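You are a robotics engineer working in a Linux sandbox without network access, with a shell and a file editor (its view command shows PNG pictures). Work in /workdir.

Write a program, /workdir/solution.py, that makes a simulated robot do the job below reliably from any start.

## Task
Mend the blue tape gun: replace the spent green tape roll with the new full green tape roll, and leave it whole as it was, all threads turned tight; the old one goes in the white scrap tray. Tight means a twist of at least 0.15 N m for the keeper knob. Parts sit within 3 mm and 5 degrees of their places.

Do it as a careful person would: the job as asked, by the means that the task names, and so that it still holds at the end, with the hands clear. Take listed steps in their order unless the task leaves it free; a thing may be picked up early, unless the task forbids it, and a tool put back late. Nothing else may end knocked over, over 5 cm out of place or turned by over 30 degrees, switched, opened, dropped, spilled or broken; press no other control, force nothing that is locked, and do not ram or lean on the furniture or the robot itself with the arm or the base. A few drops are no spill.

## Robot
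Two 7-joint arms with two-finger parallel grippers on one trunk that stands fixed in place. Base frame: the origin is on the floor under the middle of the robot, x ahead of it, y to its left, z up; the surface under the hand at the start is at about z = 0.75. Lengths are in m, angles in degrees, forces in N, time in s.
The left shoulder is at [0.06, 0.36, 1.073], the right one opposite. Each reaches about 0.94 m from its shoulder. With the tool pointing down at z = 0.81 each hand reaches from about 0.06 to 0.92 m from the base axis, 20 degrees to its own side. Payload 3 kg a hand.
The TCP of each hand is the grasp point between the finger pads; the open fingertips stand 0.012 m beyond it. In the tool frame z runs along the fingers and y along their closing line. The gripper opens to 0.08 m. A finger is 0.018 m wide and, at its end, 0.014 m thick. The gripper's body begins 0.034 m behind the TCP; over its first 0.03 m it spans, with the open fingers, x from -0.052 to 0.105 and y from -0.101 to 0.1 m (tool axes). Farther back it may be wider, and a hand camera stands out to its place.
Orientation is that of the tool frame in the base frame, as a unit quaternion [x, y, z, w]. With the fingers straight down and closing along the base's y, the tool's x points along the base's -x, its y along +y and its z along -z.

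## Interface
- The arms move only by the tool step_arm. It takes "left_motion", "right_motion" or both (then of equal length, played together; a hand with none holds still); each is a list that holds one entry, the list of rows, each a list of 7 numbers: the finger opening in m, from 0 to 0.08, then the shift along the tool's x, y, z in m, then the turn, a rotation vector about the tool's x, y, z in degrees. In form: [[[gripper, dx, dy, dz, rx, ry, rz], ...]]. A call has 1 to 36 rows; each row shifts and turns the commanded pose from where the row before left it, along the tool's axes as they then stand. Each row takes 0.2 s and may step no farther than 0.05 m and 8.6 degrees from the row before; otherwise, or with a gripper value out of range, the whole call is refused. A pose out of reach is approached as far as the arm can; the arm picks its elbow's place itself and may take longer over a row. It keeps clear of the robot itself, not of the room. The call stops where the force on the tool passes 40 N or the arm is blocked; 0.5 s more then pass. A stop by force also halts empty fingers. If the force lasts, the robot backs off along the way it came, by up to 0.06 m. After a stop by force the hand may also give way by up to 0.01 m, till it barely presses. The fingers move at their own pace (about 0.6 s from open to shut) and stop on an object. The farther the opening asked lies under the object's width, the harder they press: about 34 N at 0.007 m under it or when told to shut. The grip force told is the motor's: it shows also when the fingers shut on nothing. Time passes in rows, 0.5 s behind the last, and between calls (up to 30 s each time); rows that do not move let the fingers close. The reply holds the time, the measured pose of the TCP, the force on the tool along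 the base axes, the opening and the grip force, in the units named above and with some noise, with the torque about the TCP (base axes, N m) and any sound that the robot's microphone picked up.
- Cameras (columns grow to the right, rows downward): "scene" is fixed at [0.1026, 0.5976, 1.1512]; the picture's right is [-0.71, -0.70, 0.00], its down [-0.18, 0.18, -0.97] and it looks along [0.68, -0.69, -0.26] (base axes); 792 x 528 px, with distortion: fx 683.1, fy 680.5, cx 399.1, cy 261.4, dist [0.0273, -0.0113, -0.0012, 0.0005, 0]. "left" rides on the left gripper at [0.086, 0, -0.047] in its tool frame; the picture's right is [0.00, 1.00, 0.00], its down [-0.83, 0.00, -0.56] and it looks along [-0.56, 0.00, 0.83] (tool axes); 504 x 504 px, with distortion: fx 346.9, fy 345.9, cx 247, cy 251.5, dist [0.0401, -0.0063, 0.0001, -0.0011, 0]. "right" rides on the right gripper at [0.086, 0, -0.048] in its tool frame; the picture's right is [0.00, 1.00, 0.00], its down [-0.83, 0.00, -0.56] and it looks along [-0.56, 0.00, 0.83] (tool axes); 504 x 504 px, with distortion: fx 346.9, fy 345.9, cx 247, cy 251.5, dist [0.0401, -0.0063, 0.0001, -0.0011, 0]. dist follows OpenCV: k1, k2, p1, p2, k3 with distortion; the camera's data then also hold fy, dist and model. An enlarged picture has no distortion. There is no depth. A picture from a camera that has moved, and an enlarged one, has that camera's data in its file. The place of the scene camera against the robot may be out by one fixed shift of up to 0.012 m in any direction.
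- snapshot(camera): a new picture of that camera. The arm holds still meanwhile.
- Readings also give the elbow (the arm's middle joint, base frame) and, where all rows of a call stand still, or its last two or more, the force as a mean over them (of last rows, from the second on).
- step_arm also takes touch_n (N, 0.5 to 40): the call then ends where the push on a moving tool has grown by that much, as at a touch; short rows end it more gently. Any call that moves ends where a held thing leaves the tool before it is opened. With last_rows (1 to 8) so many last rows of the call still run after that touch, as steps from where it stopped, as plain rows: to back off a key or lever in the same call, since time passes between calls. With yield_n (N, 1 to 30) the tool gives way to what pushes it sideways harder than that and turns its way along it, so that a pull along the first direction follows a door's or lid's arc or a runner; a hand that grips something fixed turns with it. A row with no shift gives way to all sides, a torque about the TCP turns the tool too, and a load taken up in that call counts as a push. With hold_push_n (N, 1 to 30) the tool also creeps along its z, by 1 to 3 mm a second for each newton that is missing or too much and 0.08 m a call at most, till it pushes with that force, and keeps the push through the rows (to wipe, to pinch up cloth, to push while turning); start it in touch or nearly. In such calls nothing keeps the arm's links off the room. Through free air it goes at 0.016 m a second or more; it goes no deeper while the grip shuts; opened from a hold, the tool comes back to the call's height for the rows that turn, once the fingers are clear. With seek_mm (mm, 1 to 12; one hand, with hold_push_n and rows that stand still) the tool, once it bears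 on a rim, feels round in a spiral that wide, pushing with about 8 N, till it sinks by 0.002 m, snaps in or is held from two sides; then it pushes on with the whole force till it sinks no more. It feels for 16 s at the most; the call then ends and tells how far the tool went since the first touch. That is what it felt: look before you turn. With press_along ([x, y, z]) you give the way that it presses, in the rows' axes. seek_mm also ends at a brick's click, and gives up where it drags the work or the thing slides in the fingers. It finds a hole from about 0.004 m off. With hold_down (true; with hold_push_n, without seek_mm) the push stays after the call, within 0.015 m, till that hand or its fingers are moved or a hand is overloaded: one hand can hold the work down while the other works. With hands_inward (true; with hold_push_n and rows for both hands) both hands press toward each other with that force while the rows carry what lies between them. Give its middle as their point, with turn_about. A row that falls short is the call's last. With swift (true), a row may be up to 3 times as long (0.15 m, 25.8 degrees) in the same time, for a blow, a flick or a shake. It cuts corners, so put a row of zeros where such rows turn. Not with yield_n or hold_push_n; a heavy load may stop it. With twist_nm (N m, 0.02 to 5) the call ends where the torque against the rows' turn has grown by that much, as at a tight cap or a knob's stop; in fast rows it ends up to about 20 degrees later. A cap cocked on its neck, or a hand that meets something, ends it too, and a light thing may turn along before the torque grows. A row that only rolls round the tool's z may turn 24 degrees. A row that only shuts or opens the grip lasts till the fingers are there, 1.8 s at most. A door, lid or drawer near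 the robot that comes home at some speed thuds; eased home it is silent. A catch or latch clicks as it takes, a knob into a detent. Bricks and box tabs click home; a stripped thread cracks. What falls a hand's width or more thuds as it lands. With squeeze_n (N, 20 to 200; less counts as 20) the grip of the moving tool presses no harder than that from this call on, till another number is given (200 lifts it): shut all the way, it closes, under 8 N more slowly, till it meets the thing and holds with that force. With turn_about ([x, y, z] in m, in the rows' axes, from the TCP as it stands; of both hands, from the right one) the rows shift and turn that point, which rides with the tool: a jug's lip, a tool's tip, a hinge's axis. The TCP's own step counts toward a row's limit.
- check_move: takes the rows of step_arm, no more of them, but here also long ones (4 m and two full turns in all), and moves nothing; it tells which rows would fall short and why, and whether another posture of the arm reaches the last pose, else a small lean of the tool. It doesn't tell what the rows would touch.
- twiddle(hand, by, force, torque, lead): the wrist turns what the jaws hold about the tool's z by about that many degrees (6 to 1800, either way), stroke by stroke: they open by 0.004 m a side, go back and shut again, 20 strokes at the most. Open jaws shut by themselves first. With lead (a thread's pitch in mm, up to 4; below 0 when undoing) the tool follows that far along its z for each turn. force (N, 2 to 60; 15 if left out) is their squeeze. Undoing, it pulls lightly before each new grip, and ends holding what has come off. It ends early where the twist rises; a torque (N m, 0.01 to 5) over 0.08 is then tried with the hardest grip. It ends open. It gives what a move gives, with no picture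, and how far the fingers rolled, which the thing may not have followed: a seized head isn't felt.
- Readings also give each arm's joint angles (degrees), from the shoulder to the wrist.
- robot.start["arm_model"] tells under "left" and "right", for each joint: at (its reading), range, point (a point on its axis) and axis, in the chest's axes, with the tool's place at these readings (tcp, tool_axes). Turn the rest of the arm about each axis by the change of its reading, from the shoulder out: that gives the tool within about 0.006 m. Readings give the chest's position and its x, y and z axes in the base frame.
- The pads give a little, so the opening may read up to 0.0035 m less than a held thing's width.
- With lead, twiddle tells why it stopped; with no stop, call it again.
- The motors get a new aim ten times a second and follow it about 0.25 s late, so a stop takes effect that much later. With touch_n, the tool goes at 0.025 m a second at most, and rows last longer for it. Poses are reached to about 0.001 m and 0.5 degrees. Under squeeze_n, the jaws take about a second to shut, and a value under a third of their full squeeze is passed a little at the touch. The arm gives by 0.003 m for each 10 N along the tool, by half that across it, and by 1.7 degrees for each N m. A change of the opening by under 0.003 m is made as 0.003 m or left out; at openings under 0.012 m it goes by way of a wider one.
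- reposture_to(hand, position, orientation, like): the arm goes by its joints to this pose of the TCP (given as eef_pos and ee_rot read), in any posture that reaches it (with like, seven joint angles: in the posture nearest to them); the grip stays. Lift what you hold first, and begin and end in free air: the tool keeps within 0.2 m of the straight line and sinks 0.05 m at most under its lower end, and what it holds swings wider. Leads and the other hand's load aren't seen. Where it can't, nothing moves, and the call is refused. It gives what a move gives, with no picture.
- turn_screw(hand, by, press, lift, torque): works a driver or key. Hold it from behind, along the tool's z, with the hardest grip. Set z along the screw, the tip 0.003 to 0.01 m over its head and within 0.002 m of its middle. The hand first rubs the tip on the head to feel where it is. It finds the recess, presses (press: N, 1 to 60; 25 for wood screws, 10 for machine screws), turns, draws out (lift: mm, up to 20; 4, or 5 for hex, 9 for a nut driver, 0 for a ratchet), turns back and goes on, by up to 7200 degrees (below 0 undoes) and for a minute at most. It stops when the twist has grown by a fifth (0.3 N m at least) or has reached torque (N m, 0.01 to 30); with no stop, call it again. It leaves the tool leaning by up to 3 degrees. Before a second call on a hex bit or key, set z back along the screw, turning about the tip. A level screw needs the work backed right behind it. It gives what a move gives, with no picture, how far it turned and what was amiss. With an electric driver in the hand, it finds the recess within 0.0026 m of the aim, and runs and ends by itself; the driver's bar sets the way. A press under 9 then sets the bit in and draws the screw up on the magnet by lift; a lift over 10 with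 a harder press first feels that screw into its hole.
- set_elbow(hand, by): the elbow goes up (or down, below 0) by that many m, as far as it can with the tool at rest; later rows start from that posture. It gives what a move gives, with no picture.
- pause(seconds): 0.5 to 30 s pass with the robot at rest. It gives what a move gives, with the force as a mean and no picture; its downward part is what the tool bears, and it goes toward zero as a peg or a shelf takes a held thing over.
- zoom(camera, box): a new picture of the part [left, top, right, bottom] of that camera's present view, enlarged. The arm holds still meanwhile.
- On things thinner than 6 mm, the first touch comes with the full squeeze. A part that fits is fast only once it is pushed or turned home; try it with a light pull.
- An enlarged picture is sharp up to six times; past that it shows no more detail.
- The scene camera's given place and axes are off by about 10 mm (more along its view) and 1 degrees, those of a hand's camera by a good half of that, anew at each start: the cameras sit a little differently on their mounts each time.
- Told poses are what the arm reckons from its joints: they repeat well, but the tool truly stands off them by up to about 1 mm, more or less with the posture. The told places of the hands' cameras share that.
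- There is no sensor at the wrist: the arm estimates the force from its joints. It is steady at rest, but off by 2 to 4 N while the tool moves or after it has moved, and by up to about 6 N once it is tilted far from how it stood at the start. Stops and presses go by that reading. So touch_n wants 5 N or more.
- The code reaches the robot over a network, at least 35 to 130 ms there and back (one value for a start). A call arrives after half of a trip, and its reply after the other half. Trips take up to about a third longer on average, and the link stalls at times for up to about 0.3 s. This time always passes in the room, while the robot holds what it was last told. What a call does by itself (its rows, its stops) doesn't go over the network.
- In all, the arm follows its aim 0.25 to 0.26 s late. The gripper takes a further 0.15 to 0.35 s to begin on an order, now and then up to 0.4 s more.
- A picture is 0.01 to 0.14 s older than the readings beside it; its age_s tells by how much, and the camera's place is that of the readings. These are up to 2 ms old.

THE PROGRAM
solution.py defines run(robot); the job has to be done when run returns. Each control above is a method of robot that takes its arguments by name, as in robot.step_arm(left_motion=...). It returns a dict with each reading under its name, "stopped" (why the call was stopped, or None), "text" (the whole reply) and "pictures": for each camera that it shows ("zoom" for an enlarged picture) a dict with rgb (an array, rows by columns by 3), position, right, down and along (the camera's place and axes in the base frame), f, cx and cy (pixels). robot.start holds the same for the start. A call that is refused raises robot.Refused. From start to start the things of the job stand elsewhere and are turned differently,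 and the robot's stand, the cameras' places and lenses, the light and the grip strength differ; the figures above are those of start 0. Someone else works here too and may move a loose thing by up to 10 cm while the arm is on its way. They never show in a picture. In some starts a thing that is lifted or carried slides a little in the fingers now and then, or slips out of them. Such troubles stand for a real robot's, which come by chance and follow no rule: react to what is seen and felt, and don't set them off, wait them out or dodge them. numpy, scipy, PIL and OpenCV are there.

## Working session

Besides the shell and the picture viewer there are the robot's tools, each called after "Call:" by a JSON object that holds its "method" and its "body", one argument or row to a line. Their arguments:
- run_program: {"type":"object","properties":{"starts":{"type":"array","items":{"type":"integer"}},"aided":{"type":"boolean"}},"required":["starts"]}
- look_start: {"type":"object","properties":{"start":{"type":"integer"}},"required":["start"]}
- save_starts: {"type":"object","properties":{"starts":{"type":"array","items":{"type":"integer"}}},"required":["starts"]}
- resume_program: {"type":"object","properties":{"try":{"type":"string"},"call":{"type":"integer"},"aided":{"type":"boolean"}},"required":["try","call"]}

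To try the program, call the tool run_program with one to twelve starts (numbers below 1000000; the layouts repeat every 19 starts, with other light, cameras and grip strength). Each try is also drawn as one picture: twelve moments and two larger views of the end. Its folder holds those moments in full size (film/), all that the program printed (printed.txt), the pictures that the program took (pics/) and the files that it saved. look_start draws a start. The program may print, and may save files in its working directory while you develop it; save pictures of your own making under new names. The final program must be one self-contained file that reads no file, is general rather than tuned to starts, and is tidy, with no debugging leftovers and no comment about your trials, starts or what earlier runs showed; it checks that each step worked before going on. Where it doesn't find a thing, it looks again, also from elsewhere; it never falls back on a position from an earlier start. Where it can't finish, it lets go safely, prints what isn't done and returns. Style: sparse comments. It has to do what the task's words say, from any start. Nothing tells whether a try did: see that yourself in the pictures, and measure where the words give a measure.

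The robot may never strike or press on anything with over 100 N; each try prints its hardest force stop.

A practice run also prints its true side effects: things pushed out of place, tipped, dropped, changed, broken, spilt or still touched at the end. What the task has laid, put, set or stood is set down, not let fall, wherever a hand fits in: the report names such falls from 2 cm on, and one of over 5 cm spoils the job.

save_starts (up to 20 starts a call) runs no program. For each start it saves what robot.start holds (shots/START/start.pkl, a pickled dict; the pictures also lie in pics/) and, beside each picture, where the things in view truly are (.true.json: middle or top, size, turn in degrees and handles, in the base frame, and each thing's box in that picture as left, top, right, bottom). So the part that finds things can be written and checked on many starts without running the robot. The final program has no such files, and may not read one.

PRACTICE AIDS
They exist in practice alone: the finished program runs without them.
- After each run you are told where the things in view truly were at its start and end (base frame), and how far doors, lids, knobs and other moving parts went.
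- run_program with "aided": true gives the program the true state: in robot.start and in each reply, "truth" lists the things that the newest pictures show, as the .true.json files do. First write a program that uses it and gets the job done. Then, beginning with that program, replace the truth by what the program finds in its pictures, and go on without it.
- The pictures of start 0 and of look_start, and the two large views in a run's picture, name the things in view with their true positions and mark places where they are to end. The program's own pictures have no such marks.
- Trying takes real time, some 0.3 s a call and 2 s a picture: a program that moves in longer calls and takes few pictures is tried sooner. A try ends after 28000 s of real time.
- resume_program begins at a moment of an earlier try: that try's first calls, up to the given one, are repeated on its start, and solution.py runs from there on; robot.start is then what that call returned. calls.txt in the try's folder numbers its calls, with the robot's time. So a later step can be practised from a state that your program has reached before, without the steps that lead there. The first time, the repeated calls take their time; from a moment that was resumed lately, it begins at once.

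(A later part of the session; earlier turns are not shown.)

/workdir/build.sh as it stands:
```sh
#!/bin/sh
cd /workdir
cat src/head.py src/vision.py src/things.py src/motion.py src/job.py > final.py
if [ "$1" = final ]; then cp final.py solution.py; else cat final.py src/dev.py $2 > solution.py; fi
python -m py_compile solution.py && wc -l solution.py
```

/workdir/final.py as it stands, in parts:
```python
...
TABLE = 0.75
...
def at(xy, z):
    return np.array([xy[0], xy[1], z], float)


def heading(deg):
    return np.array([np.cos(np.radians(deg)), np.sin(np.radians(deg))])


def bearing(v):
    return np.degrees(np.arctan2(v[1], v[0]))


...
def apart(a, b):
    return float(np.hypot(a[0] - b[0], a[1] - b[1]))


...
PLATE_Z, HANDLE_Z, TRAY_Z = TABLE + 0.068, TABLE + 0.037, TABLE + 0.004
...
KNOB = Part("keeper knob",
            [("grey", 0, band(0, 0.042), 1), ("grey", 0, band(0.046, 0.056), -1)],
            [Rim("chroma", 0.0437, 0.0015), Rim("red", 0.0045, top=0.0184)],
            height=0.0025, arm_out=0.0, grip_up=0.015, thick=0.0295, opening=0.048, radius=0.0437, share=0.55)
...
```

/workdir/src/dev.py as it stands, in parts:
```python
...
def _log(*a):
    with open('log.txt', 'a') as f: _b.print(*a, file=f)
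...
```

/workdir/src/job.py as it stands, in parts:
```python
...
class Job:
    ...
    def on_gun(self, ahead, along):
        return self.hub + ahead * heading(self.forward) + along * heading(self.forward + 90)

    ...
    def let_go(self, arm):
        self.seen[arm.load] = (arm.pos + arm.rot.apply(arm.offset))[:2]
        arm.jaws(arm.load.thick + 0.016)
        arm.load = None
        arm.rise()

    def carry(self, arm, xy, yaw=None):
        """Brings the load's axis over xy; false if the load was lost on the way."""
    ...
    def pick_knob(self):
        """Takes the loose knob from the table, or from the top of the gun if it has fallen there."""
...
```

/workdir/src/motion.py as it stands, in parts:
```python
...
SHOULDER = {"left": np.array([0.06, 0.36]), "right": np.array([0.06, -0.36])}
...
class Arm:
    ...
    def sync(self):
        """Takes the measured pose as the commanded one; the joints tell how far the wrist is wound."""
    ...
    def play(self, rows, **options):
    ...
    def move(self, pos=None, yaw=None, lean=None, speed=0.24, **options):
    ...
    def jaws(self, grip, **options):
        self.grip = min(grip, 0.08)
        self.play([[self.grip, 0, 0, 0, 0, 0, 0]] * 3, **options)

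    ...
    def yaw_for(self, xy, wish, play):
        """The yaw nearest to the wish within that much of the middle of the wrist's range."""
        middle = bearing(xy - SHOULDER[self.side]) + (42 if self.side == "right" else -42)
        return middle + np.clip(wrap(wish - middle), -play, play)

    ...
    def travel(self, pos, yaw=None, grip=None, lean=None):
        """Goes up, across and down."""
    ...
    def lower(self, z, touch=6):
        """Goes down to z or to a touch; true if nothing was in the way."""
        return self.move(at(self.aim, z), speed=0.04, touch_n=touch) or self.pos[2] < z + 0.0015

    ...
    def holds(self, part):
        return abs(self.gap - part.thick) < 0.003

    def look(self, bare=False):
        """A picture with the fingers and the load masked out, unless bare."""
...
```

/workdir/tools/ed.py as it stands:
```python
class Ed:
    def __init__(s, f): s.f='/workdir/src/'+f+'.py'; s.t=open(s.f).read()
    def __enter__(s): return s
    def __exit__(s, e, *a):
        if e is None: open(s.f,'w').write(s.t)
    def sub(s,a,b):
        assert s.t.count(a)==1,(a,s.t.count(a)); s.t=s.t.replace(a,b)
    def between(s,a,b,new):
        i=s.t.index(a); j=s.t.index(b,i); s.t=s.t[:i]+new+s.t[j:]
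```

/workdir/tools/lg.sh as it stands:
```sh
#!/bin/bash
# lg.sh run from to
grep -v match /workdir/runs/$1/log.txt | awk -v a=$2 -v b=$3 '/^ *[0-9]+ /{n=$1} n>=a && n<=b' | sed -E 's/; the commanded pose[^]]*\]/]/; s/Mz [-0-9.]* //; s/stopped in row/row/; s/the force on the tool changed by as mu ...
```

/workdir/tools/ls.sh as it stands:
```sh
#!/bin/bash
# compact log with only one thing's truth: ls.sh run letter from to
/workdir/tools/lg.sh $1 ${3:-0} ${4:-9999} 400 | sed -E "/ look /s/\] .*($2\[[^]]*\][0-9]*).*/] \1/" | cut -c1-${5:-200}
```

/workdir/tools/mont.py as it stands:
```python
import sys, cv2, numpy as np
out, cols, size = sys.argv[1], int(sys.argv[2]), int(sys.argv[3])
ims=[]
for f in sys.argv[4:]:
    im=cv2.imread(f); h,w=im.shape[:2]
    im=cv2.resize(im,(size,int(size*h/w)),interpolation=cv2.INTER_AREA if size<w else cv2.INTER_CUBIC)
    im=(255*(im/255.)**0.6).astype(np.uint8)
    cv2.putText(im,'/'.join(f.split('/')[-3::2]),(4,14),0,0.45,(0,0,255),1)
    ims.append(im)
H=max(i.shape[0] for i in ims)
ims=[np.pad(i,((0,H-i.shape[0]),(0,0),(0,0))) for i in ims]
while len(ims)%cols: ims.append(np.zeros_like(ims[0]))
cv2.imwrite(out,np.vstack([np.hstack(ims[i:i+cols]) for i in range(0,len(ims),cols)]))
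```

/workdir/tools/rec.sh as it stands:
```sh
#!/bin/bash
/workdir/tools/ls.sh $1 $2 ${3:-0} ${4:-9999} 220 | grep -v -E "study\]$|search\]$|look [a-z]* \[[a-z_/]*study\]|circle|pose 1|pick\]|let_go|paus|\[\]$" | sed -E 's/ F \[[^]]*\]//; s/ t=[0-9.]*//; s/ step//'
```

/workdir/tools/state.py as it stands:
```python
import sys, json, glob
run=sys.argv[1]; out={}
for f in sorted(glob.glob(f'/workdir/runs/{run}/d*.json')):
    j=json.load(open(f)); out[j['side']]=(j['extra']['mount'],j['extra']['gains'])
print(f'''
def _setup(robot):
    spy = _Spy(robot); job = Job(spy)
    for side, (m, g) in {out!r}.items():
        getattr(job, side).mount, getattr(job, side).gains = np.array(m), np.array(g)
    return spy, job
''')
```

```bash
cd /workdir && grep -E "=== |pose 3|left the|reach|thud|pick failed|look .*search\]" runs/024_start45/log.txt | sed -E 's/ K\[[^ ]* [^ ]* [^ ]*//; s/ W\[.*//; s/F \[[^]]*\] Mz [-0-9.]*//; s/ +/ /g' | awk '/pose 3/{n++; if(n%2==0) next} {print}' | cut -c1-170
```

```text
 5 look right [locate_gun/search] B[.652 -.137 .792]0@-91 F[.762 .247 .774]0 S[.572 -.393 .778]0
 9 look right [search] B[.652 -.137 .792]0@-91 F[.762 .247 .774]0 S[.572 -.393 .778]0
 11 look right [stand_up/study/search] B[.652 -.137 .792]0@-91 F[.762 .247 .774]0 S[.572 -.393 .778]0
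 pose 3 0.0413 [ 0.5718 -0.3927 0.7804] slant 4 way -33 share 0.76 score 0.222
=== DROP 0.11990103633602157
 31 look right [stand_up/study/search] B[.652 -.137 .792]0@-91 F[.762 .247 .774]0 S[.593 -.297 .794]38
 pose 3 0.0413 [ 0.5915 -0.3005 0.794 ] slant 46 way 75 share 0.87 score 0.494
 52 look right [stand_up/study/search] B[.652 -.137 .792]0@-91 F[.762 .247 .774]0 S[.406 -.099 .774]0
 pose 3 0.0413 [ 0.4062 -0.0995 0.7759] slant 3 way 39 share 0.78 score 0.225
=== DROP 0.06
 72 look right [stand_up/study/search] B[.652 -.137 .792]0@-91 F[.762 .247 .774]0 S[.598 -.293 .793]34
 pose 3 0.0413 [ 0.5962 -0.2953 0.7926] slant 40 way 67 share 0.87 score 0.484
 93 look right [stand_up/study/search] B[.652 -.137 .792]0@-91 F[.762 .247 .774]0 S[.401 -.095 .774]0
 pose 3 0.0413 [ 0.401 -0.0961 0.7761] slant 3 way 41 share 0.78 score 0.224
=== DROP 0.16490103633602157
109 r step t=459.1 [ 0.5131 -0.4292 0.8849] gap 0.017 0.0 J-94,42,83,141,-59,51,-56 ['heard: thud'] []
113 look right [stand_up/study/search] B[.652 -.137 .792]0@-91 F[.762 .247 .774]0 S[.57 -.363 .778]0
 pose 3 0.0413 [ 0.5693 -0.3642 0.7815] slant 3 way 2 share 0.78 score 0.236
134 look right [stand_up/study/search] B[.652 -.137 .792]0@-91 F[.762 .247 .774]0 S[.563 -.394 .778]0
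 pose 3 0.0503 [0.7607 0.2475 0.7707] slant 0 way -161 share 0.94 score 0.612
=== DROP FULL -0.02 0.01
169 look right [stand_up/study/search] B[.652 -.137 .792]0@-91 F[.565 -.183 .804]49 S[.563 -.394 .778]0
 pose 3 0.0503 [ 0.5634 -0.1835 0.8026] slant 51 way 157 share 0.95 score 0.811
190 look right [stand_up/study/search] B[.652 -.137 .792]0@-91 F[.421 -.095 .774]0 S[.563 -.394 .778]0
 pose 3 0.0503 [ 0.42 -0.0954 0.7777] slant 3 way 26 share 0.96 score 0.683
198 look right [locate_gun/search] B[.652 -.137 .792]0@-91 F[.421 -.095 .774]0 S[.563 -.394 .778]0
=== DROP FULL -0.05 0.03
212 look right [stand_up/study/search] B[.652 -.137 .792]0@-91 F[.555 -.175 .802]42 S[.563 -.394 .778]0
 pose 3 0.0503 [ 0.5534 -0.1774 0.8042] slant 45 way 177 share 0.97 score 0.782
233 look right [stand_up/study/search] B[.652 -.137 .792]0@-91 F[.418 -.09 .774]0 S[.563 -.394 .778]0
 pose 3 0.0503 [ 0.4168 -0.0908 0.7774] slant 4 way 31 share 0.95 score 0.686
241 look right [locate_gun/search] B[.652 -.137 .792]0@-91 F[.418 -.09 .774]0 S[.563 -.394 .778]0
=== DROP FULL 0.0 0.09
255 look right [stand_up/study/search] B[.652 -.137 .792]0@-91 F[.561 -.111 .801]90 S[.563 -.394 .778]0
 pose 3 0.0503 [ 0.5597 -0.1115 0.8019] slant 89 way -5 share 0.99 score 1.05
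274 look right [stand_up/study/search] B[.652 -.137 .792]0@-91 F[.409 -.084 .774]0 S[.563 -.394 .778]0
 pose 3 0.0503 [ 0.4082 -0.0841 0.7773] slant 3 way 14 share 0.96 score 0.688
282 look right [locate_gun/search] B[.652 -.137 .792]0@-91 F[.409 -.084 .774]0 S[.563 -.394 .778]0
=== DROP FULL -0.01 0.17
296 look right [stand_up/study/search] B[.652 -.136 .792]0@-93 F[.592 -.032 .774]0 S[.563 -.394 .778]0
 pose 3 0.0503 [ 0.5923 -0.0319 0.7778] slant 3 way 61 share 0.94 score 0.67
304 look right [locate_gun/search] B[.652 -.136 .792]0@-93 F[.592 -.032 .774]0 S[.563 -.394 .778]0
=== DROP FULL 0.05 0.06
318 look right [stand_up/study/search] B[.703 -.147 .792]0@-104 F[.729 -.124 .841]25 S[.563 -.394 .778]0
 pose 3 0.0503 [ 0.7281 -0.1238 0.842 ] slant 26 way 47 share 0.95 score 1.28
325 r step t=851.2 [ 0.7695 -0.1409 0.9059] gap 0.0413 0.0 J15,72,19,25,-26,101,-28 ['right hand out of reach, approached as far as the arm can: row 10 (row 10: the arm i
327 look right [stand_up/study/search] B[.703 -.147 .792]0@-104 F[.729 -.124 .841]25 S[.563 -.394 .778]0
 pose 3 0.0503 [ 0.7286 -0.1242 0.8417] slant 26 way 46 share 0.95 score 1.28
344 look right [stand_up/study/search] B[.703 -.147 .792]0@-104 F[.406 -.088 .774]0 S[.563 -.394 .778]0
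 pose 3 0.0503 [ 0.4054 -0.0884 0.7769] slant 3 way 34 share 0.96 score 0.69
352 look right [locate_gun/search] B[.703 -.147 .792]0@-104 F[.406 -.088 .774]0 S[.563 -.394 .778]0
```

```bash
cd /workdir && tools/ls.sh 024_start45 B 304 330 170 | sed -E 's/ t=[0-9.]*//; s/ step//' | grep -v -E "circle|pose"; grep -E "^ *[0-9]+ r " runs/024_start45/log.txt | sed -E 's/^ *([0-9]+) .* J([-0-9,]*) .*\[([a-z_\/]*)\]$/\1 \2 \3/' | awk '{split($2,j,","); if (j[1]>55||j[1]<-55||j[3]>60||j[3]<-60||j[5]>70||j[5]<-70||j[6]<20) print}' | awk 'NR%3==1' | tr '\n' ';'
```

```text
304 look right [search] B[.652 -.136 .792]0
=== DROP FULL 0.05 0.06
305 r [ 0.5549 -0.0549 0.8996] F [-0.7 -0.2 0.5] gap 0.0538 0.0 J-14,27,47,119,-29,45,-71 [pick]
306 look right [pick] B[.652 -.136 .792]0
307 r [ 0.5538 -0.0556 0.8292] F [-0.8 -0.3 1.3] gap 0.0538 0.0 J-9,36,41,119,-37,39,-65 [pick]
308 look right [pick] B[.652 -.136 .792]0
309 r [ 0.554 -0.0557 0.8294] F [-0.7 -0.5 1. ] gap 0.0538 0.1 J-9,36,41,119,-37,39,-65 [pick]
310 r [ 0.555 -0.0553 0.7894] F [-1.3 0.4 1.2] gap 0.0538 0.2 J-6,40,36,117,-41,36,-62 {'touch_n': 6} [pick]
311 r [ 0.5549 -0.0553 0.7894] F [-0.6 1. 0.6] gap 0.0118 22.3 J-6,40,36,117,-41,36,-63 [pick]
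312 r [ 0.554 -0.0561 0.8846] F [-0.5 0.2 -1.6] gap 0.0118 22.1 J-13,29,46,120,-31,43,-70 [pick]
313 r [ 0.5721 -0.1316 0.884 ] F [ 0. 1.5 -0.1] gap 0.0118 21.8 J-16,23,40,124,-23,39,-46 [carry]
314 r [ 0.6895 -0.1579 0.8842] F [-3.1 1. -0.1] gap 0.0254 0.8 J-13,38,35,100,-27,50,-52 []
315 r [ 0.6894 -0.1578 0.8838] F [-1.7 0.8 -0.2] gap 0.0294 0.4 J-13,38,35,100,-27,50,-52 [let_go]
316 r paus [ 0.6893 -0.1577 0.8838] F [-1.8 0.8 -0.1] gap 0.0294 0.1 J-13,38,35,100,-27,50,-52 {'seconds': 1.0} []
317 r [ 0.6626 -0.1608 1.0008] F [ 0.2 1.2 -0.3] gap 0.0294 0.1 J-4,20,25,104,-10,58,24 [study/search]
318 look right [study/search] B[.703 -.147 .792]0
319 r [ 0.6671 -0.1448 0.9501] F [-0.8 0.1 2.6] gap 0.0794 0.0 J-4,26,26,104,-14,53,9 [study]
320 look right [study] B[.703 -.147 .792]0
321 r [ 0.6825 -0.0823 0.9503] F [-0.6 1.6 0.2] gap 0.0794 0.1 J10,31,16,94,-10,56,76 [study]
322 look right [study] B[.703 -.147 .792]0
323 r [ 0.7185 -0.1849 0.9508] F [-0.8 1.8 1.8] gap 0.0794 0.0 J-15,36,36,94,-24,59,-56 [study]
324 look right [study] B[.703 -.147 .792]0
325 r [ 0.7695 -0.1409 0.9059] F [-0.4 -0.2 1.3] gap 0.0413 0.0 J15,72,19,25,-26,101,-28 ['right hand out of reach, approached as far as the arm can: row 10 
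326 r [ 0.6579 -0.1237 0.9996] F [-0.4 1.3 -0.3] gap 0.0413 0.1 J-0,22,24,102,-10,58,28 [study/search]
327 look right [study/search] B[.703 -.147 .792]0
328 r [ 0.6666 -0.1437 0.9503] F [-2.5 0.6 1.9] gap 0.08 0.1 J-3,26,25,104,-14,53,9 [study]
329 look right [study] B[.703 -.147 .792]0
330 r [ 0.6809 -0.0811 0.9508] F [-0.4 1. 1.4] gap 0.08 0.1 J12,31,14,94,-8,56,75 [study]
4 -93,7,119,121,-7,62,30 locate_gun/search;10 -115,35,113,143,-38,59,24 stand_up/study/search;16 -97,39,90,134,-48,58,-38 stand_up/study;22 -79,45,71,137,-65,48,-48 pick;25 -86,43,80,138,-58,52,-52 pick;28 -87,42,81,139,-59,52,-51 let_go;32 -94,19,99,141,-27,45,20 stand_up/study;38 -51,35,68,126,-53,62,-24 stand_up/pick_askew;43 -51,34,67,126,-52,62,-25 stand_up/pick_askew;50 -52,27,88,150,-46,39,0 stand_up/put_aside/set_down/let_go;55 -82,20,124,151,-24,43,90 stand_up/study;61 -44,34,74,150,-62,37,-5 pick;65 -33,37,61,148,-71,34,1 pick;68 -77,39,78,137,-55,49,-47 ;71 -108,27,114,141,-31,55,27 stand_up/study/search;77 -80,35,84,130,-44,55,-41 stand_up/study;83 -44,39,61,123,-54,62,-16 stand_up/pick_askew;86 -32,29,65,148,-55,32,15 stand_up/put_aside/set_down;94 -83,38,117,156,-43,52,32 stand_up/study;100 -61,37,96,151,-53,48,-9 pick;105 -33,37,62,148,-70,35,2 pick;108 -74,42,79,136,-57,52,-44 carry;111 -94,42,83,141,-59,51,-56 ;116 -103,2,109,139,-3,42,74 stand_up/study;122 -67,31,62,139,-50,36,-53 pick;126 -60,35,53,137,-57,33,-48 pick;129 -69,31,59,140,-51,34,-56 set_down;132 -83,24,75,142,-39,38,-64 set_down/let_go;161 10,15,23,155,-27,12,-71 pick;178 -1,21,13,139,-58,15,-91 stand_up/pick_askew;183 2,9,30,155,-15,18,-111 stand_up/put_aside/set_down;186 5,12,26,154,-22,16,-106 stand_up/put_aside/set_down;201 -10,9,42,155,-19,19,-77 pick;205 -0,18,29,152,-35,15,-65 pick;221 -13,22,22,139,-63,12,-109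 stand_up/pick_askew;224 -25,8,38,147,-37,15,-131 stand_up/pick_askew;229 -10,16,37,152,-32,18,-121 stand_up/put_aside/set_down;234 -26,-37,67,154,44,52,-32 stand_up/study;240 -81,-28,96,123,34,59,-4 locate_gun/search;248 -13,22,40,151,-49,19,-54 pick;251 -111,-40,128,109,40,51,-93 ;254 -90,-41,102,110,44,68,-5 stand_up/study/search;260 -91,-20,109,128,26,48,-89 stand_up/study;264 -104,-38,128,120,44,48,-88 stand_up/tip_over;267 -92,-27,126,114,15,94,-104 stand_up/tip_over;270 -98,-40,133,115,23,83,-109 stand_up/tip_over;273 -22,-50,64,150,48,67,8 stand_up/study/search;281 -84,-24,99,123,28,57,-0 locate_gun/search;289 -10,21,39,151,-47,18,-56 pick;341 11,20,27,146,-31,18,20 stand_up/put_aside/set_down/let_go;
```

```bash
cd /workdir && cat > exp/k0.py <<'E'
def _dropk(job, arm, xy, way):
    job.carry(arm, xy - 0.03 * heading(way), job.forward + 90)
    step = arm.rot.inv().apply(at(0.02 * heading(way), 0))
    arm.play([[0.045, *(step * (i < 3)), 0, 0, 0] for i in range(4)]); arm.sync()
    job.let_go(arm); arm.robot.pause(seconds=1.0)
def run(robot):
    spy, job = _setup(robot); R = job.right
    R.load, R.offset, R.grip = KNOB, np.array([0, 0, KNOB.grip_up]), 0.0
    job.hub, job.forward, job.steadied = R.pos[:2].copy(), FORWARD, True
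    way = bearing(job.on_gun(-0.21, -0.04) - job.hub)
    for s in DROPS:
        _log('=== DROP', s)
        _dropk(job, R, job.hub + s * heading(way), way)
        xy = job.hub + (s + 0.02) * heading(way)
        for turn in (0, -65, 65):
            yaw = bearing(xy - SHOULDER['right']) + turn
            R.travel(at(xy - 0.06 * heading(yaw), TABLE + 0.2), yaw, 0.08); R.look()
        try: job.pick_knob()
        except Failure as f: _log('FAILED', f); return
E
cat > tools/mkk.sh <<'E'
#!/bin/bash
cd /workdir; python tools/state.py $1 > exp/k.py; echo "FORWARD = $2; DROPS = $3" >> exp/k.py; cat exp/k0.py >> exp/k.py; ./build.sh dev exp/k.py
E
chmod +x tools/mkk.sh; grep -m2 "match blue" runs/016_start45/log.txt; grep "match blue" runs/016_start45/log.txt | sed -n 4p; tools/mkk.sh 016_start45 -1 "(0.1, 0.08, 0.015, 0.03, 0.06, 0.045)"
```

```text
         match blue 0.92 [ 0.61  -0.206] 0.0
         match blue 0.95 [ 0.612 -0.206] 1.0
         match blue 0.94 [ 0.6183 -0.2011] 1.0
1188 solution.py
```

Call:
{"method": "resume_program", "body": {
  "try": "016_start45",
  "call": 46,
  "aided": true
}}

```text
start 45: the program ran to its end; ended at 320 s after 60 calls; force stops 0; side effects: none; picture: runs/025_start45/film.png
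truly, at the start (base frame, m): blue tape gun middle [0.655, -0.132, 0.792], turned -89.0 degrees; full green tape roll middle [0.762, 0.247, 0.774], turned 145.0 degrees; keeper knob middle [0.618, -0.2, 0.822], turned -89.0 degrees; spent green tape roll middle [0.618, -0.2, 0.787], turned -89.0 degrees; white scrap tray top [0.566, -0.391, 0.754], turned -75.0 degrees; white scrap tray middle [0.566, -0.391, 0.767], turned -75.0 degrees; ball of used tape middle [0.528, 0.085, 0.762], turned 10.0 degrees; marker pen middle [0.515, -0.03, 0.759], turned -86.0 degrees; ball of used tape middle [0.502, 0.235, 0.762], turned -90.0 degrees; ball of used tape middle [0.582, 0.175, 0.762], turned -40.0 degrees; empty tape core middle [0.538, 0.34, 0.774], turned -50.0 degrees
truly, at the end (base frame, m): blue tape gun middle [0.653, -0.134, 0.792], turned -91.0 degrees; full green tape roll middle [0.762, 0.247, 0.774], turned 145.0 degrees; keeper knob middle [0.518, -0.221, 0.76], turned -152.0 degrees; spent green tape roll middle [0.614, -0.202, 0.788], turned -91.0 degrees; white scrap tray top [0.566, -0.391, 0.754], turned -75.0 degrees; marker pen middle [0.515, -0.03, 0.759], turned -86.0 degrees; ball of used tape middle [0.528, 0.085, 0.762], turned 10.0 degrees; ball of used tape middle [0.582, 0.175, 0.762], turned -40.0 degrees; tape gun middle [0.881, -0.071, 0.78], turned -48.0 degrees; tape middle [0.87, -0.147, 0.781], turned to 0.0 degrees (shut 0.0, open 75.0); tape middle [0.863, -0.17, 0.781], turned to 0.0 degrees (shut 0.0, open 75.0); tape middle [0.865, -0.182, 0.781], turned to 0.0 degrees (shut 0.0, open 75.0); tape middle [0.87, -0.193, 0.782], turned to 0.0 degrees (shut 0.0, open 75.0); tape middle [0.878, -0.202, 0.782], turned to 0.0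 degrees (shut 0.0, open 75.0); nearly used up tape roll middle [0.907, -0.169, 0.782], turned -90.0 degrees; tape gun brake nut middle [0.907, -0.169, 0.801], turned to 0.0 degrees (shut 0.0, open 180.0)
truly, parts that move: tape turns from 0 (shut) to 75 (open) degrees: 0 at the start, 0 to 0 on the way, 0 at the end; tape turns from 0 (shut) to 75 (open) degrees: 0 at the start, 0 to 0 on the way, 0 at the end; tape turns from 0 (shut) to 75 (open) degrees: 0 at the start, 0 to 0 on the way, 0 at the end; tape turns from 0 (shut) to 75 (open) degrees: 0 at the start, 0 to 0 on the way, 0 at the end; tape turns from 0 (shut) to 75 (open) degrees: 0 at the start, 0 to 0 on the way, 0 at the end; tape turns from 0 (shut) to 75 (open) degrees: 0 at the start, 0 to 0 on the way, 0 at the end; tape turns from 0 (shut) to 75 (open) degrees: 0 at the start, 0 to 0 on the way, 0 at the end; tape turns from 0 (shut) to 75 (open) degrees: 0 at the start, 0 to 0 on the way, 0 at the end
```

```bash
cd /workdir && tools/ls.sh 025_start45 K 0 99 170 | sed -E 's/ t=[0-9.]*//; s/ step//; s/ F \[[^]]*\]//; s/ J[-0-9,]*//' | grep -v "\[\]$" | head -70; python tools/mont.py view/a.png 3 450 $(ls runs/025_start45/d*.png | sed -n '1p;6p;7p;8p;9p;10p')
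```

```text
=== DROP 0.1
 1 r [ 0.5442 -0.2159 0.8848] gap 0.0294 22.0 [carry]
 3 r [ 0.4855 -0.2264 0.8851] gap 0.0454 0.1 [let_go]
 6 look right [] K[.518 -.221 .76]0
 8 look right [] K[.518 -.221 .76]0
 10 look right [] K[.518 -.221 .76]0
 11 r [ 0.4846 -0.2263 0.885 ] gap 0.048 0.0 [pick]
 12 r [ 0.4848 -0.2262 0.8778] gap 0.048 0.0 [pick]
 13 look right [pick] K[.518 -.221 .76]0
 circle chroma [ 0.5171 -0.2218 0.7529] share 0.98 slant 0.0
 14 r [ 0.4854 -0.2256 0.8853] gap 0.048 0.0 [pick]
 15 r [ 0.5162 -0.2213 0.8848] gap 0.048 0.1 [pick]
 16 r [ 0.5166 -0.2214 0.8071] gap 0.048 0.1 [pick]
 17 look right [pick] K[.518 -.221 .76]0
 circle chroma [ 0.5174 -0.2219 0.7527] share 1.00 slant 0.0
 18 r [ 0.5166 -0.2216 0.8071] gap 0.048 0.0 [pick]
 19 r [ 0.5174 -0.2214 0.7865] gap 0.048 0.1 {'touch_n': 6} ["row 5 (right hand): touch] [pick]
 20 r [ 0.5181 -0.2211 0.884 ] gap 0.048 0.0 [pick]
 21 r [ 0.6145 -0.2048 0.945 ] gap 0.048 0.1 [pick]
 22 look right [pick] K[.518 -.221 .76]0
 circle chroma [ 0.6137 -0.1952 0.8032] share 0.25 slant 0.0
 circle chroma [ 0.6136 -0.1955 0.8053] share 0.27 slant 3.5
 circle chroma [ 0.6109 -0.1955 0.8016] share 0.33 slant 9.6
 circle chroma [ 0.6138 -0.1963 0.8017] share 0.43 slant 6.7
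 circle chroma [ 0.6108 -0.195 0.7965] share 0.35 slant 8.7
 circle chroma [ 0.6113 -0.1958 0.8008] share 0.45 slant 6.5
 circle chroma [ 0.6147 -0.1953 0.8014] share 0.37 slant 6.8
 23 r [ 0.4493 -0.2213 1.0002] gap 0.048 0.1 [locate/search]
 24 look right [locate/search] K[.518 -.221 .76]0
 25 r [ 0.5181 -0.2217 0.8842] gap 0.048 0.1 [pick]
 26 r [ 0.5176 -0.2222 0.8765] gap 0.048 0.0 [pick]
 27 look right [pick] K[.518 -.221 .76]0
 circle chroma [ 0.5174 -0.2217 0.753 ] share 1.00 slant 0.0
 28 r [ 0.5173 -0.2221 0.8066] gap 0.048 0.0 [pick]
 29 look right [pick] K[.518 -.221 .76]0
 circle chroma [ 0.517 -0.2218 0.7528] share 1.00 slant 0.0
 30 r [ 0.5172 -0.2225 0.8066] gap 0.048 0.0 [pick]
 31 r [ 0.5167 -0.2224 0.7788] gap 0.048 0.1 {'touch_n': 6} ["row 6 (right hand): touch] [pick]
 32 r [ 0.5167 -0.2221 0.8841] gap 0.048 0.1 [pick]
 33 r [ 0.6141 -0.2027 0.9456] gap 0.048 0.1 [pick]
 34 look right [pick] K[.518 -.221 .76]0
 circle chroma [ 0.6128 -0.1985 0.8014] share 0.33 slant 0.0
 circle chroma [ 0.6142 -0.1952 0.8057] share 0.32 slant 1.5
 circle chroma [ 0.6117 -0.1949 0.8044] share 0.34 slant 11.1
 circle chroma [ 0.614 -0.1959 0.8014] share 0.44 slant 6.8
 circle chroma [ 0.6136 -0.1957 0.8015] share 0.50 slant 6.7
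 circle chroma [ 0.6104 -0.1959 0.8001] share 0.45 slant 7.5
 circle chroma [ 0.6144 -0.1945 0.8018] share 0.35 slant 11.1
 35 r [ 0.4477 -0.2208 0.9994] gap 0.048 0.0 [locate/search]
 36 look right [locate/search] K[.518 -.221 .76]0
 37 r [ 0.5174 -0.221 0.8847] gap 0.048 0.1 [pick]
 38 r [ 0.5172 -0.2208 0.8765] gap 0.048 0.1 [pick]
 39 look right [pick] K[.518 -.221 .76]0
 circle chroma [ 0.5175 -0.2218 0.753 ] share 0.98 slant 0.0
 40 r [ 0.5169 -0.2211 0.8074] gap 0.048 0.0 [pick]
 41 look right [pick] K[.518 -.221 .76]0
 circle chroma [ 0.5172 -0.2215 0.7525] share 1.00 slant 0.0
 42 r [ 0.5168 -0.2212 0.8072] gap 0.048 0.0 [pick]
 43 r [ 0.5167 -0.2215 0.778 ] gap 0.048 0.1 {'touch_n': 6} ["row 6 (right hand): touch] [pick]
 44 r [ 0.5166 -0.2211 0.8847] gap 0.048 0.0 [pick]
 45 r [ 0.6142 -0.2032 0.9461] gap 0.048 0.1 [pick]
 46 look right [pick] K[.518 -.221 .76]0
 circle chroma [ 0.6139 -0.1964 0.7998] share 0.28 slant 0.0
 circle chroma [ 0.6146 -0.1941 0.805 ] share 0.35 slant 0.9
 circle chroma [ 0.6127 -0.1936 0.8039] share 0.28 slant 12.5
 circle chroma [ 0.6148 -0.1964 0.8018] share 0.35 slant 11.4
 circle chroma [ 0.6114 -0.1938 0.7969] share 0.41 slant 8.9
 circle chroma [ 0.6124 -0.1943 0.8007] share 0.44 slant 6.3
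 circle chroma [ 0.6151 -0.1931 0.8 ] share 0.37 slant 10.9
 47 r [ 0.4479 -0.2215 1. ] gap 0.048 0.0 [locate/search]
```

View /workdir/view/a.png

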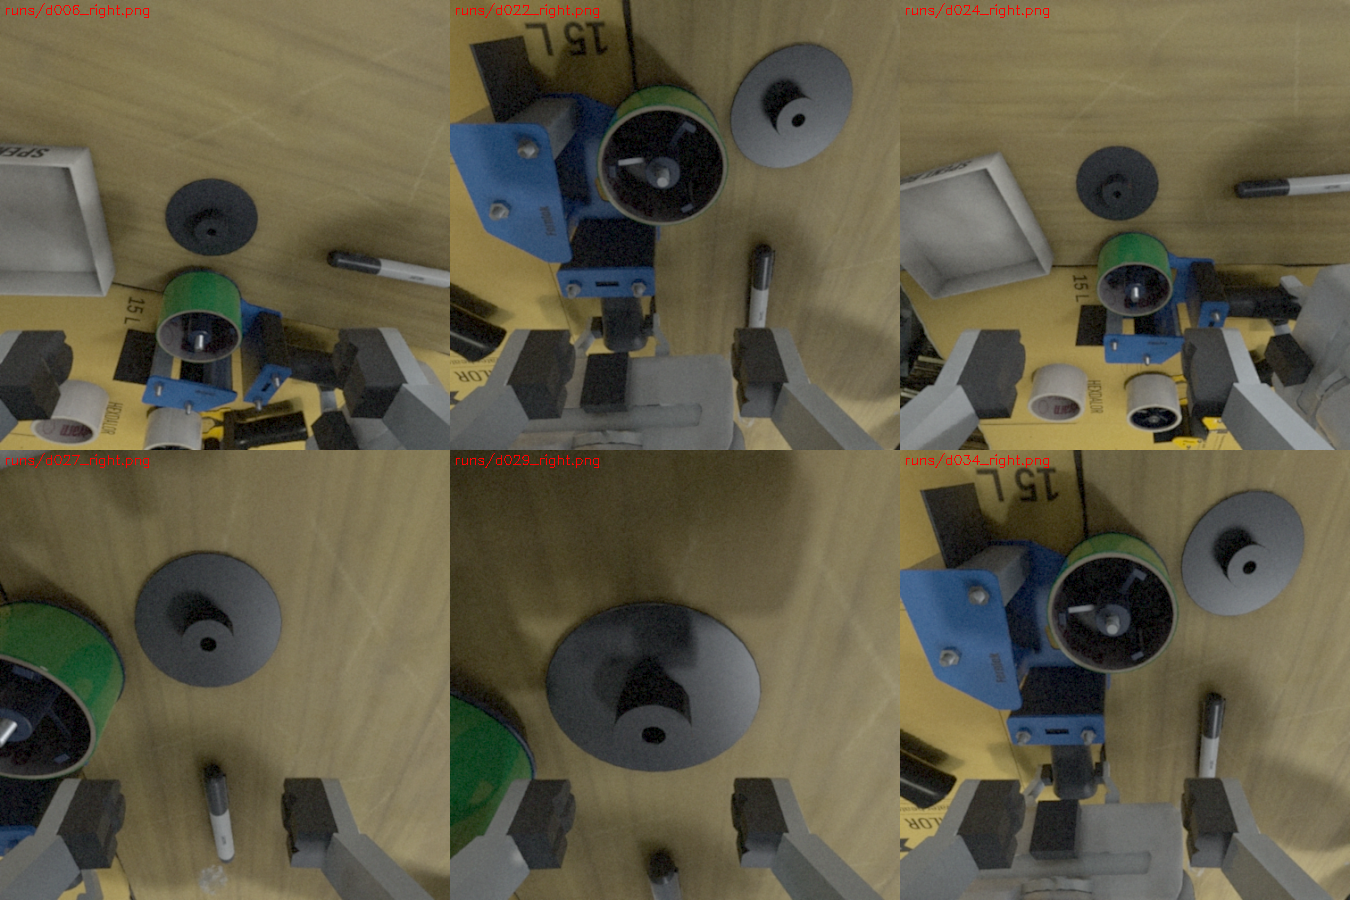

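```bash
cd /workdir && cat > /tmp/e7.py <<'E'
import sys; sys.path.insert(0,'/workdir/tools')
from ed import Ed
with Ed('things') as e:
    e.sub("PLATE_Z, HANDLE_Z","TALL = [(0, 0), (0.08, -0.02), (0.1, 0.03), (0.03, 0.085), (0.07, 0.085)]   # its high parts, likewise\nPLATE_Z, HANDLE_Z")
with Ed('job') as e:
    e.sub('''    def pick(self, arm''','''    def clear_yaw(self, arm, xy, usual):
        """Beside the gun, the yaw that turns the gripper's short side to it."""
        tall = min((self.on_gun(*place) for place in TALL), key=lambda place: apart(place, xy))
        return arm.yaw_for(xy, bearing(tall - xy), 150) if 0.06 < apart(tall, xy) < 0.15 else usual

    def pick(self, arm''')
    e.sub('''                turn = bearing(xy - SHOULDER[arm.side]) - 90 * side if yaw is None else yaw
''','''                turn = self.clear_yaw(arm, xy, bearing(xy - SHOULDER[arm.side]) - 90 * side if yaw is None else yaw)
''')
    e.sub('''            moved, xy = apart(found.xy, xy), found.xy
            self.seen[part] = xy''','''            moved, xy = apart(found.xy, xy), found.xy
            self.seen[part] = xy''')
    e.sub("            low = not low or moved < 0.01\n","            low = moved < (0.01 if low else 0.02)\n")
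    e.sub('''        if arm.move(at(xy + outward, arm.aim[2])) and arm.lower(top + part.grip_up):
            arm.jaws(0.0)
            if arm.holds(part):
                arm.load, arm.offset = part, np.array([0, side * part.arm_out, part.grip_up])''','''        goal = top + part.grip_up
        if arm.move(at(xy + outward, arm.aim[2])) and (arm.lower(goal) or arm.pos[2] < goal + 0.007):
            arm.jaws(0.0)
            if arm.holds(part):
                arm.load, arm.offset = part, np.array([0, side * part.arm_out, arm.pos[2] - top])''')
    e.sub("if self.carry(arm, tray + 0.03 * heading(yaw)) and","if self.carry(arm, tray + 0.03 * heading(yaw), yaw) and")
E
python /tmp/e7.py; tools/mkk.sh 016_start45 1 "(0.1, 0.08, 0.015, 0.03, 0.06, 0.045)"
```

```text
1195 solution.py
```

Call:
{"method": "resume_program", "body": {
  "try": "016_start45",
  "call": 46,
  "aided": true
}}

```text
start 45: the program ran to its end; ended at 331 s after 61 calls; force stops 0; side effects: none; picture: runs/026_start45/film.png
truly, at the start (base frame, m): blue tape gun middle [0.655, -0.132, 0.792], turned -89.0 degrees; full green tape roll middle [0.762, 0.247, 0.774], turned 145.0 degrees; keeper knob middle [0.618, -0.2, 0.822], turned -89.0 degrees; spent green tape roll middle [0.618, -0.2, 0.787], turned -89.0 degrees; white scrap tray top [0.566, -0.391, 0.754], turned -75.0 degrees; white scrap tray middle [0.566, -0.391, 0.767], turned -75.0 degrees; ball of used tape middle [0.528, 0.085, 0.762], turned 10.0 degrees; marker pen middle [0.515, -0.03, 0.759], turned -86.0 degrees; ball of used tape middle [0.502, 0.235, 0.762], turned -90.0 degrees; ball of used tape middle [0.582, 0.175, 0.762], turned -40.0 degrees; empty tape core middle [0.538, 0.34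, 0.774], turned -50.0 degrees
truly, at the end (base frame, m): blue tape gun middle [0.652, -0.137, 0.792], turned -91.0 degrees; full green tape roll middle [0.762, 0.247, 0.774], turned 145.0 degrees; keeper knob middle [0.543, -0.216, 0.79], turned -74.0 degrees; spent green tape roll middle [0.613, -0.204, 0.788], turned -91.0 degrees; white scrap tray top [0.566, -0.391, 0.754], turned -75.0 degrees; half used brown tape roll middle [0.547, 0.595, 0.774], turned -90.0 degrees; white scrap tray middle [0.566, -0.391, 0.767], turned -75.0 degrees; empty tape core middle [0.538, 0.34, 0.774], turned -50.0 degrees; ball of used tape middle [0.502, 0.235, 0.762], turned -90.0 degrees
truly, parts that move: tape turns from 0 (shut) to 75 (open) degrees: 0 at the start, 0 to 0 on the way, 0 at the end; tape gun brake nut turns from 0 (shut) to 180 (open) degrees: 0 at the start, 0 to 0 on the way, 0 at the end; tape gun hub turns from 0 (shut) to 360 (open) degrees: -0 at the start, -0 to -0 on the way, -0 at the end; tape gun guide turns from 0 (shut) to 45 (open) degrees: -0 at the start, -0 to -0 on the way, -0 at the end; tape turns from 0 (shut) to 75 (open) degrees: 0 at the start, 0 to 0 on the way, 0 at the end; tape turns from 0 (shut) to 75 (open) degrees: 0 at the start, 0 to 0 on the way, 0 at the end; tape turns from 0 (shut) to 75 (open) degrees: 0 at the start, 0 to 0 on the way, 0 at the end; tape turns from 0 (shut) to 75 (open) degrees: 0 at the start, 0 to 0 on the way, 0 at the end
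```

```bash
cd /workdir && tools/ls.sh 026_start45 K 0 99 170 | sed -E 's/ t=[0-9.]*//; s/ step//; s/ F \[[^]]*\]//; s/ J[-0-9,]*//' | grep -v -E "r \[.*\[\]$|circle" | head -40; python tools/mont.py view/a.png 3 450 $(ls runs/026_start45/d*.png | sed -n '6,11p')
```

```text
=== DROP 0.1
 1 r [ 0.545 -0.2192 0.8848] gap 0.0294 22.0 [carry]
 3 r [ 0.4865 -0.2316 0.8848] gap 0.0454 0.1 [let_go]
 4 r paus [ 0.4865 -0.2316 0.8848] gap 0.0454 0.1 {'seconds': 1.0} []
 6 look right [] K[.509 -.226 .76]0
 8 look right [] K[.509 -.226 .76]0
 10 look right [] K[.509 -.226 .76]0
 11 r [ 0.4865 -0.2309 0.8849] gap 0.048 0.0 [pick]
 12 r [ 0.4865 -0.2313 0.8777] gap 0.048 0.1 [pick]
 13 look right [pick] K[.509 -.226 .76]0
 14 r [ 0.4863 -0.2313 0.8851] gap 0.048 0.0 [pick]
 15 r [ 0.5084 -0.2262 0.884 ] gap 0.048 0.0 [pick]
 16 r [ 0.5081 -0.225 0.8782] gap 0.048 0.1 [pick]
 17 look right [pick] K[.509 -.226 .76]0
 18 r [ 0.5077 -0.2259 0.8078] gap 0.048 0.1 [pick]
 19 look right [pick] K[.509 -.226 .76]0
 20 r [ 0.5077 -0.226 0.8073] gap 0.048 0.0 [pick]
 21 r [ 0.508 -0.2261 0.7676] gap 0.048 0.1 {'touch_n': 6} [pick]
 22 r [ 0.5081 -0.2264 0.7675] gap 0.029 21.5 [pick]
 23 r [ 0.5084 -0.2267 0.885 ] gap 0.029 22.0 [pick]
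=== DROP 0.08
 24 r [ 0.5644 -0.2141 0.8846] gap 0.029 22.4 [carry]
 26 r [ 0.5064 -0.2263 0.8844] gap 0.045 0.0 [let_go]
 27 r paus [ 0.5064 -0.2263 0.8844] gap 0.045 0.1 {'seconds': 1.0} []
 29 look right [] K[.544 -.219 .791]51
 31 look right [] K[.544 -.219 .79]52
 33 look right [] K[.544 -.219 .79]52
 34 r [ 0.5058 -0.2264 0.8851] gap 0.0478 0.0 [pick]
 35 r [ 0.5055 -0.2263 0.8772] gap 0.0478 0.0 [pick]
 36 look right [pick] K[.544 -.218 .79]52
 37 r [ 0.5059 -0.2267 0.8852] gap 0.0478 0.1 [pick]
 38 r [ 0.6134 -0.2042 0.9464] gap 0.0478 0.0 [pick]
 39 look right [pick] K[.543 -.216 .79]52
 40 r [ 0.4354 -0.2264 0.9998] gap 0.0478 0.0 [locate/search]
 41 look right [locate/search] K[.543 -.216 .79]52
 42 l [ 0.6602 -0.0225 0.7893] gap 0.0795 0.0 [locate/search/release_gun]
 43 l [ 0.6601 -0.0227 0.8849] gap 0.0795 0.1 [locate/search/release_gun]
 44 l [0.4791 0.3799 1.0499] gap 0.0795 0.0 [locate/search/release_gun]
 45 r [ 0.3188 -0.1503 1.0797] gap 0.0478 0.0 [locate/search]
 46 look right [locate/search] K[.543 -.216 .79]52
```

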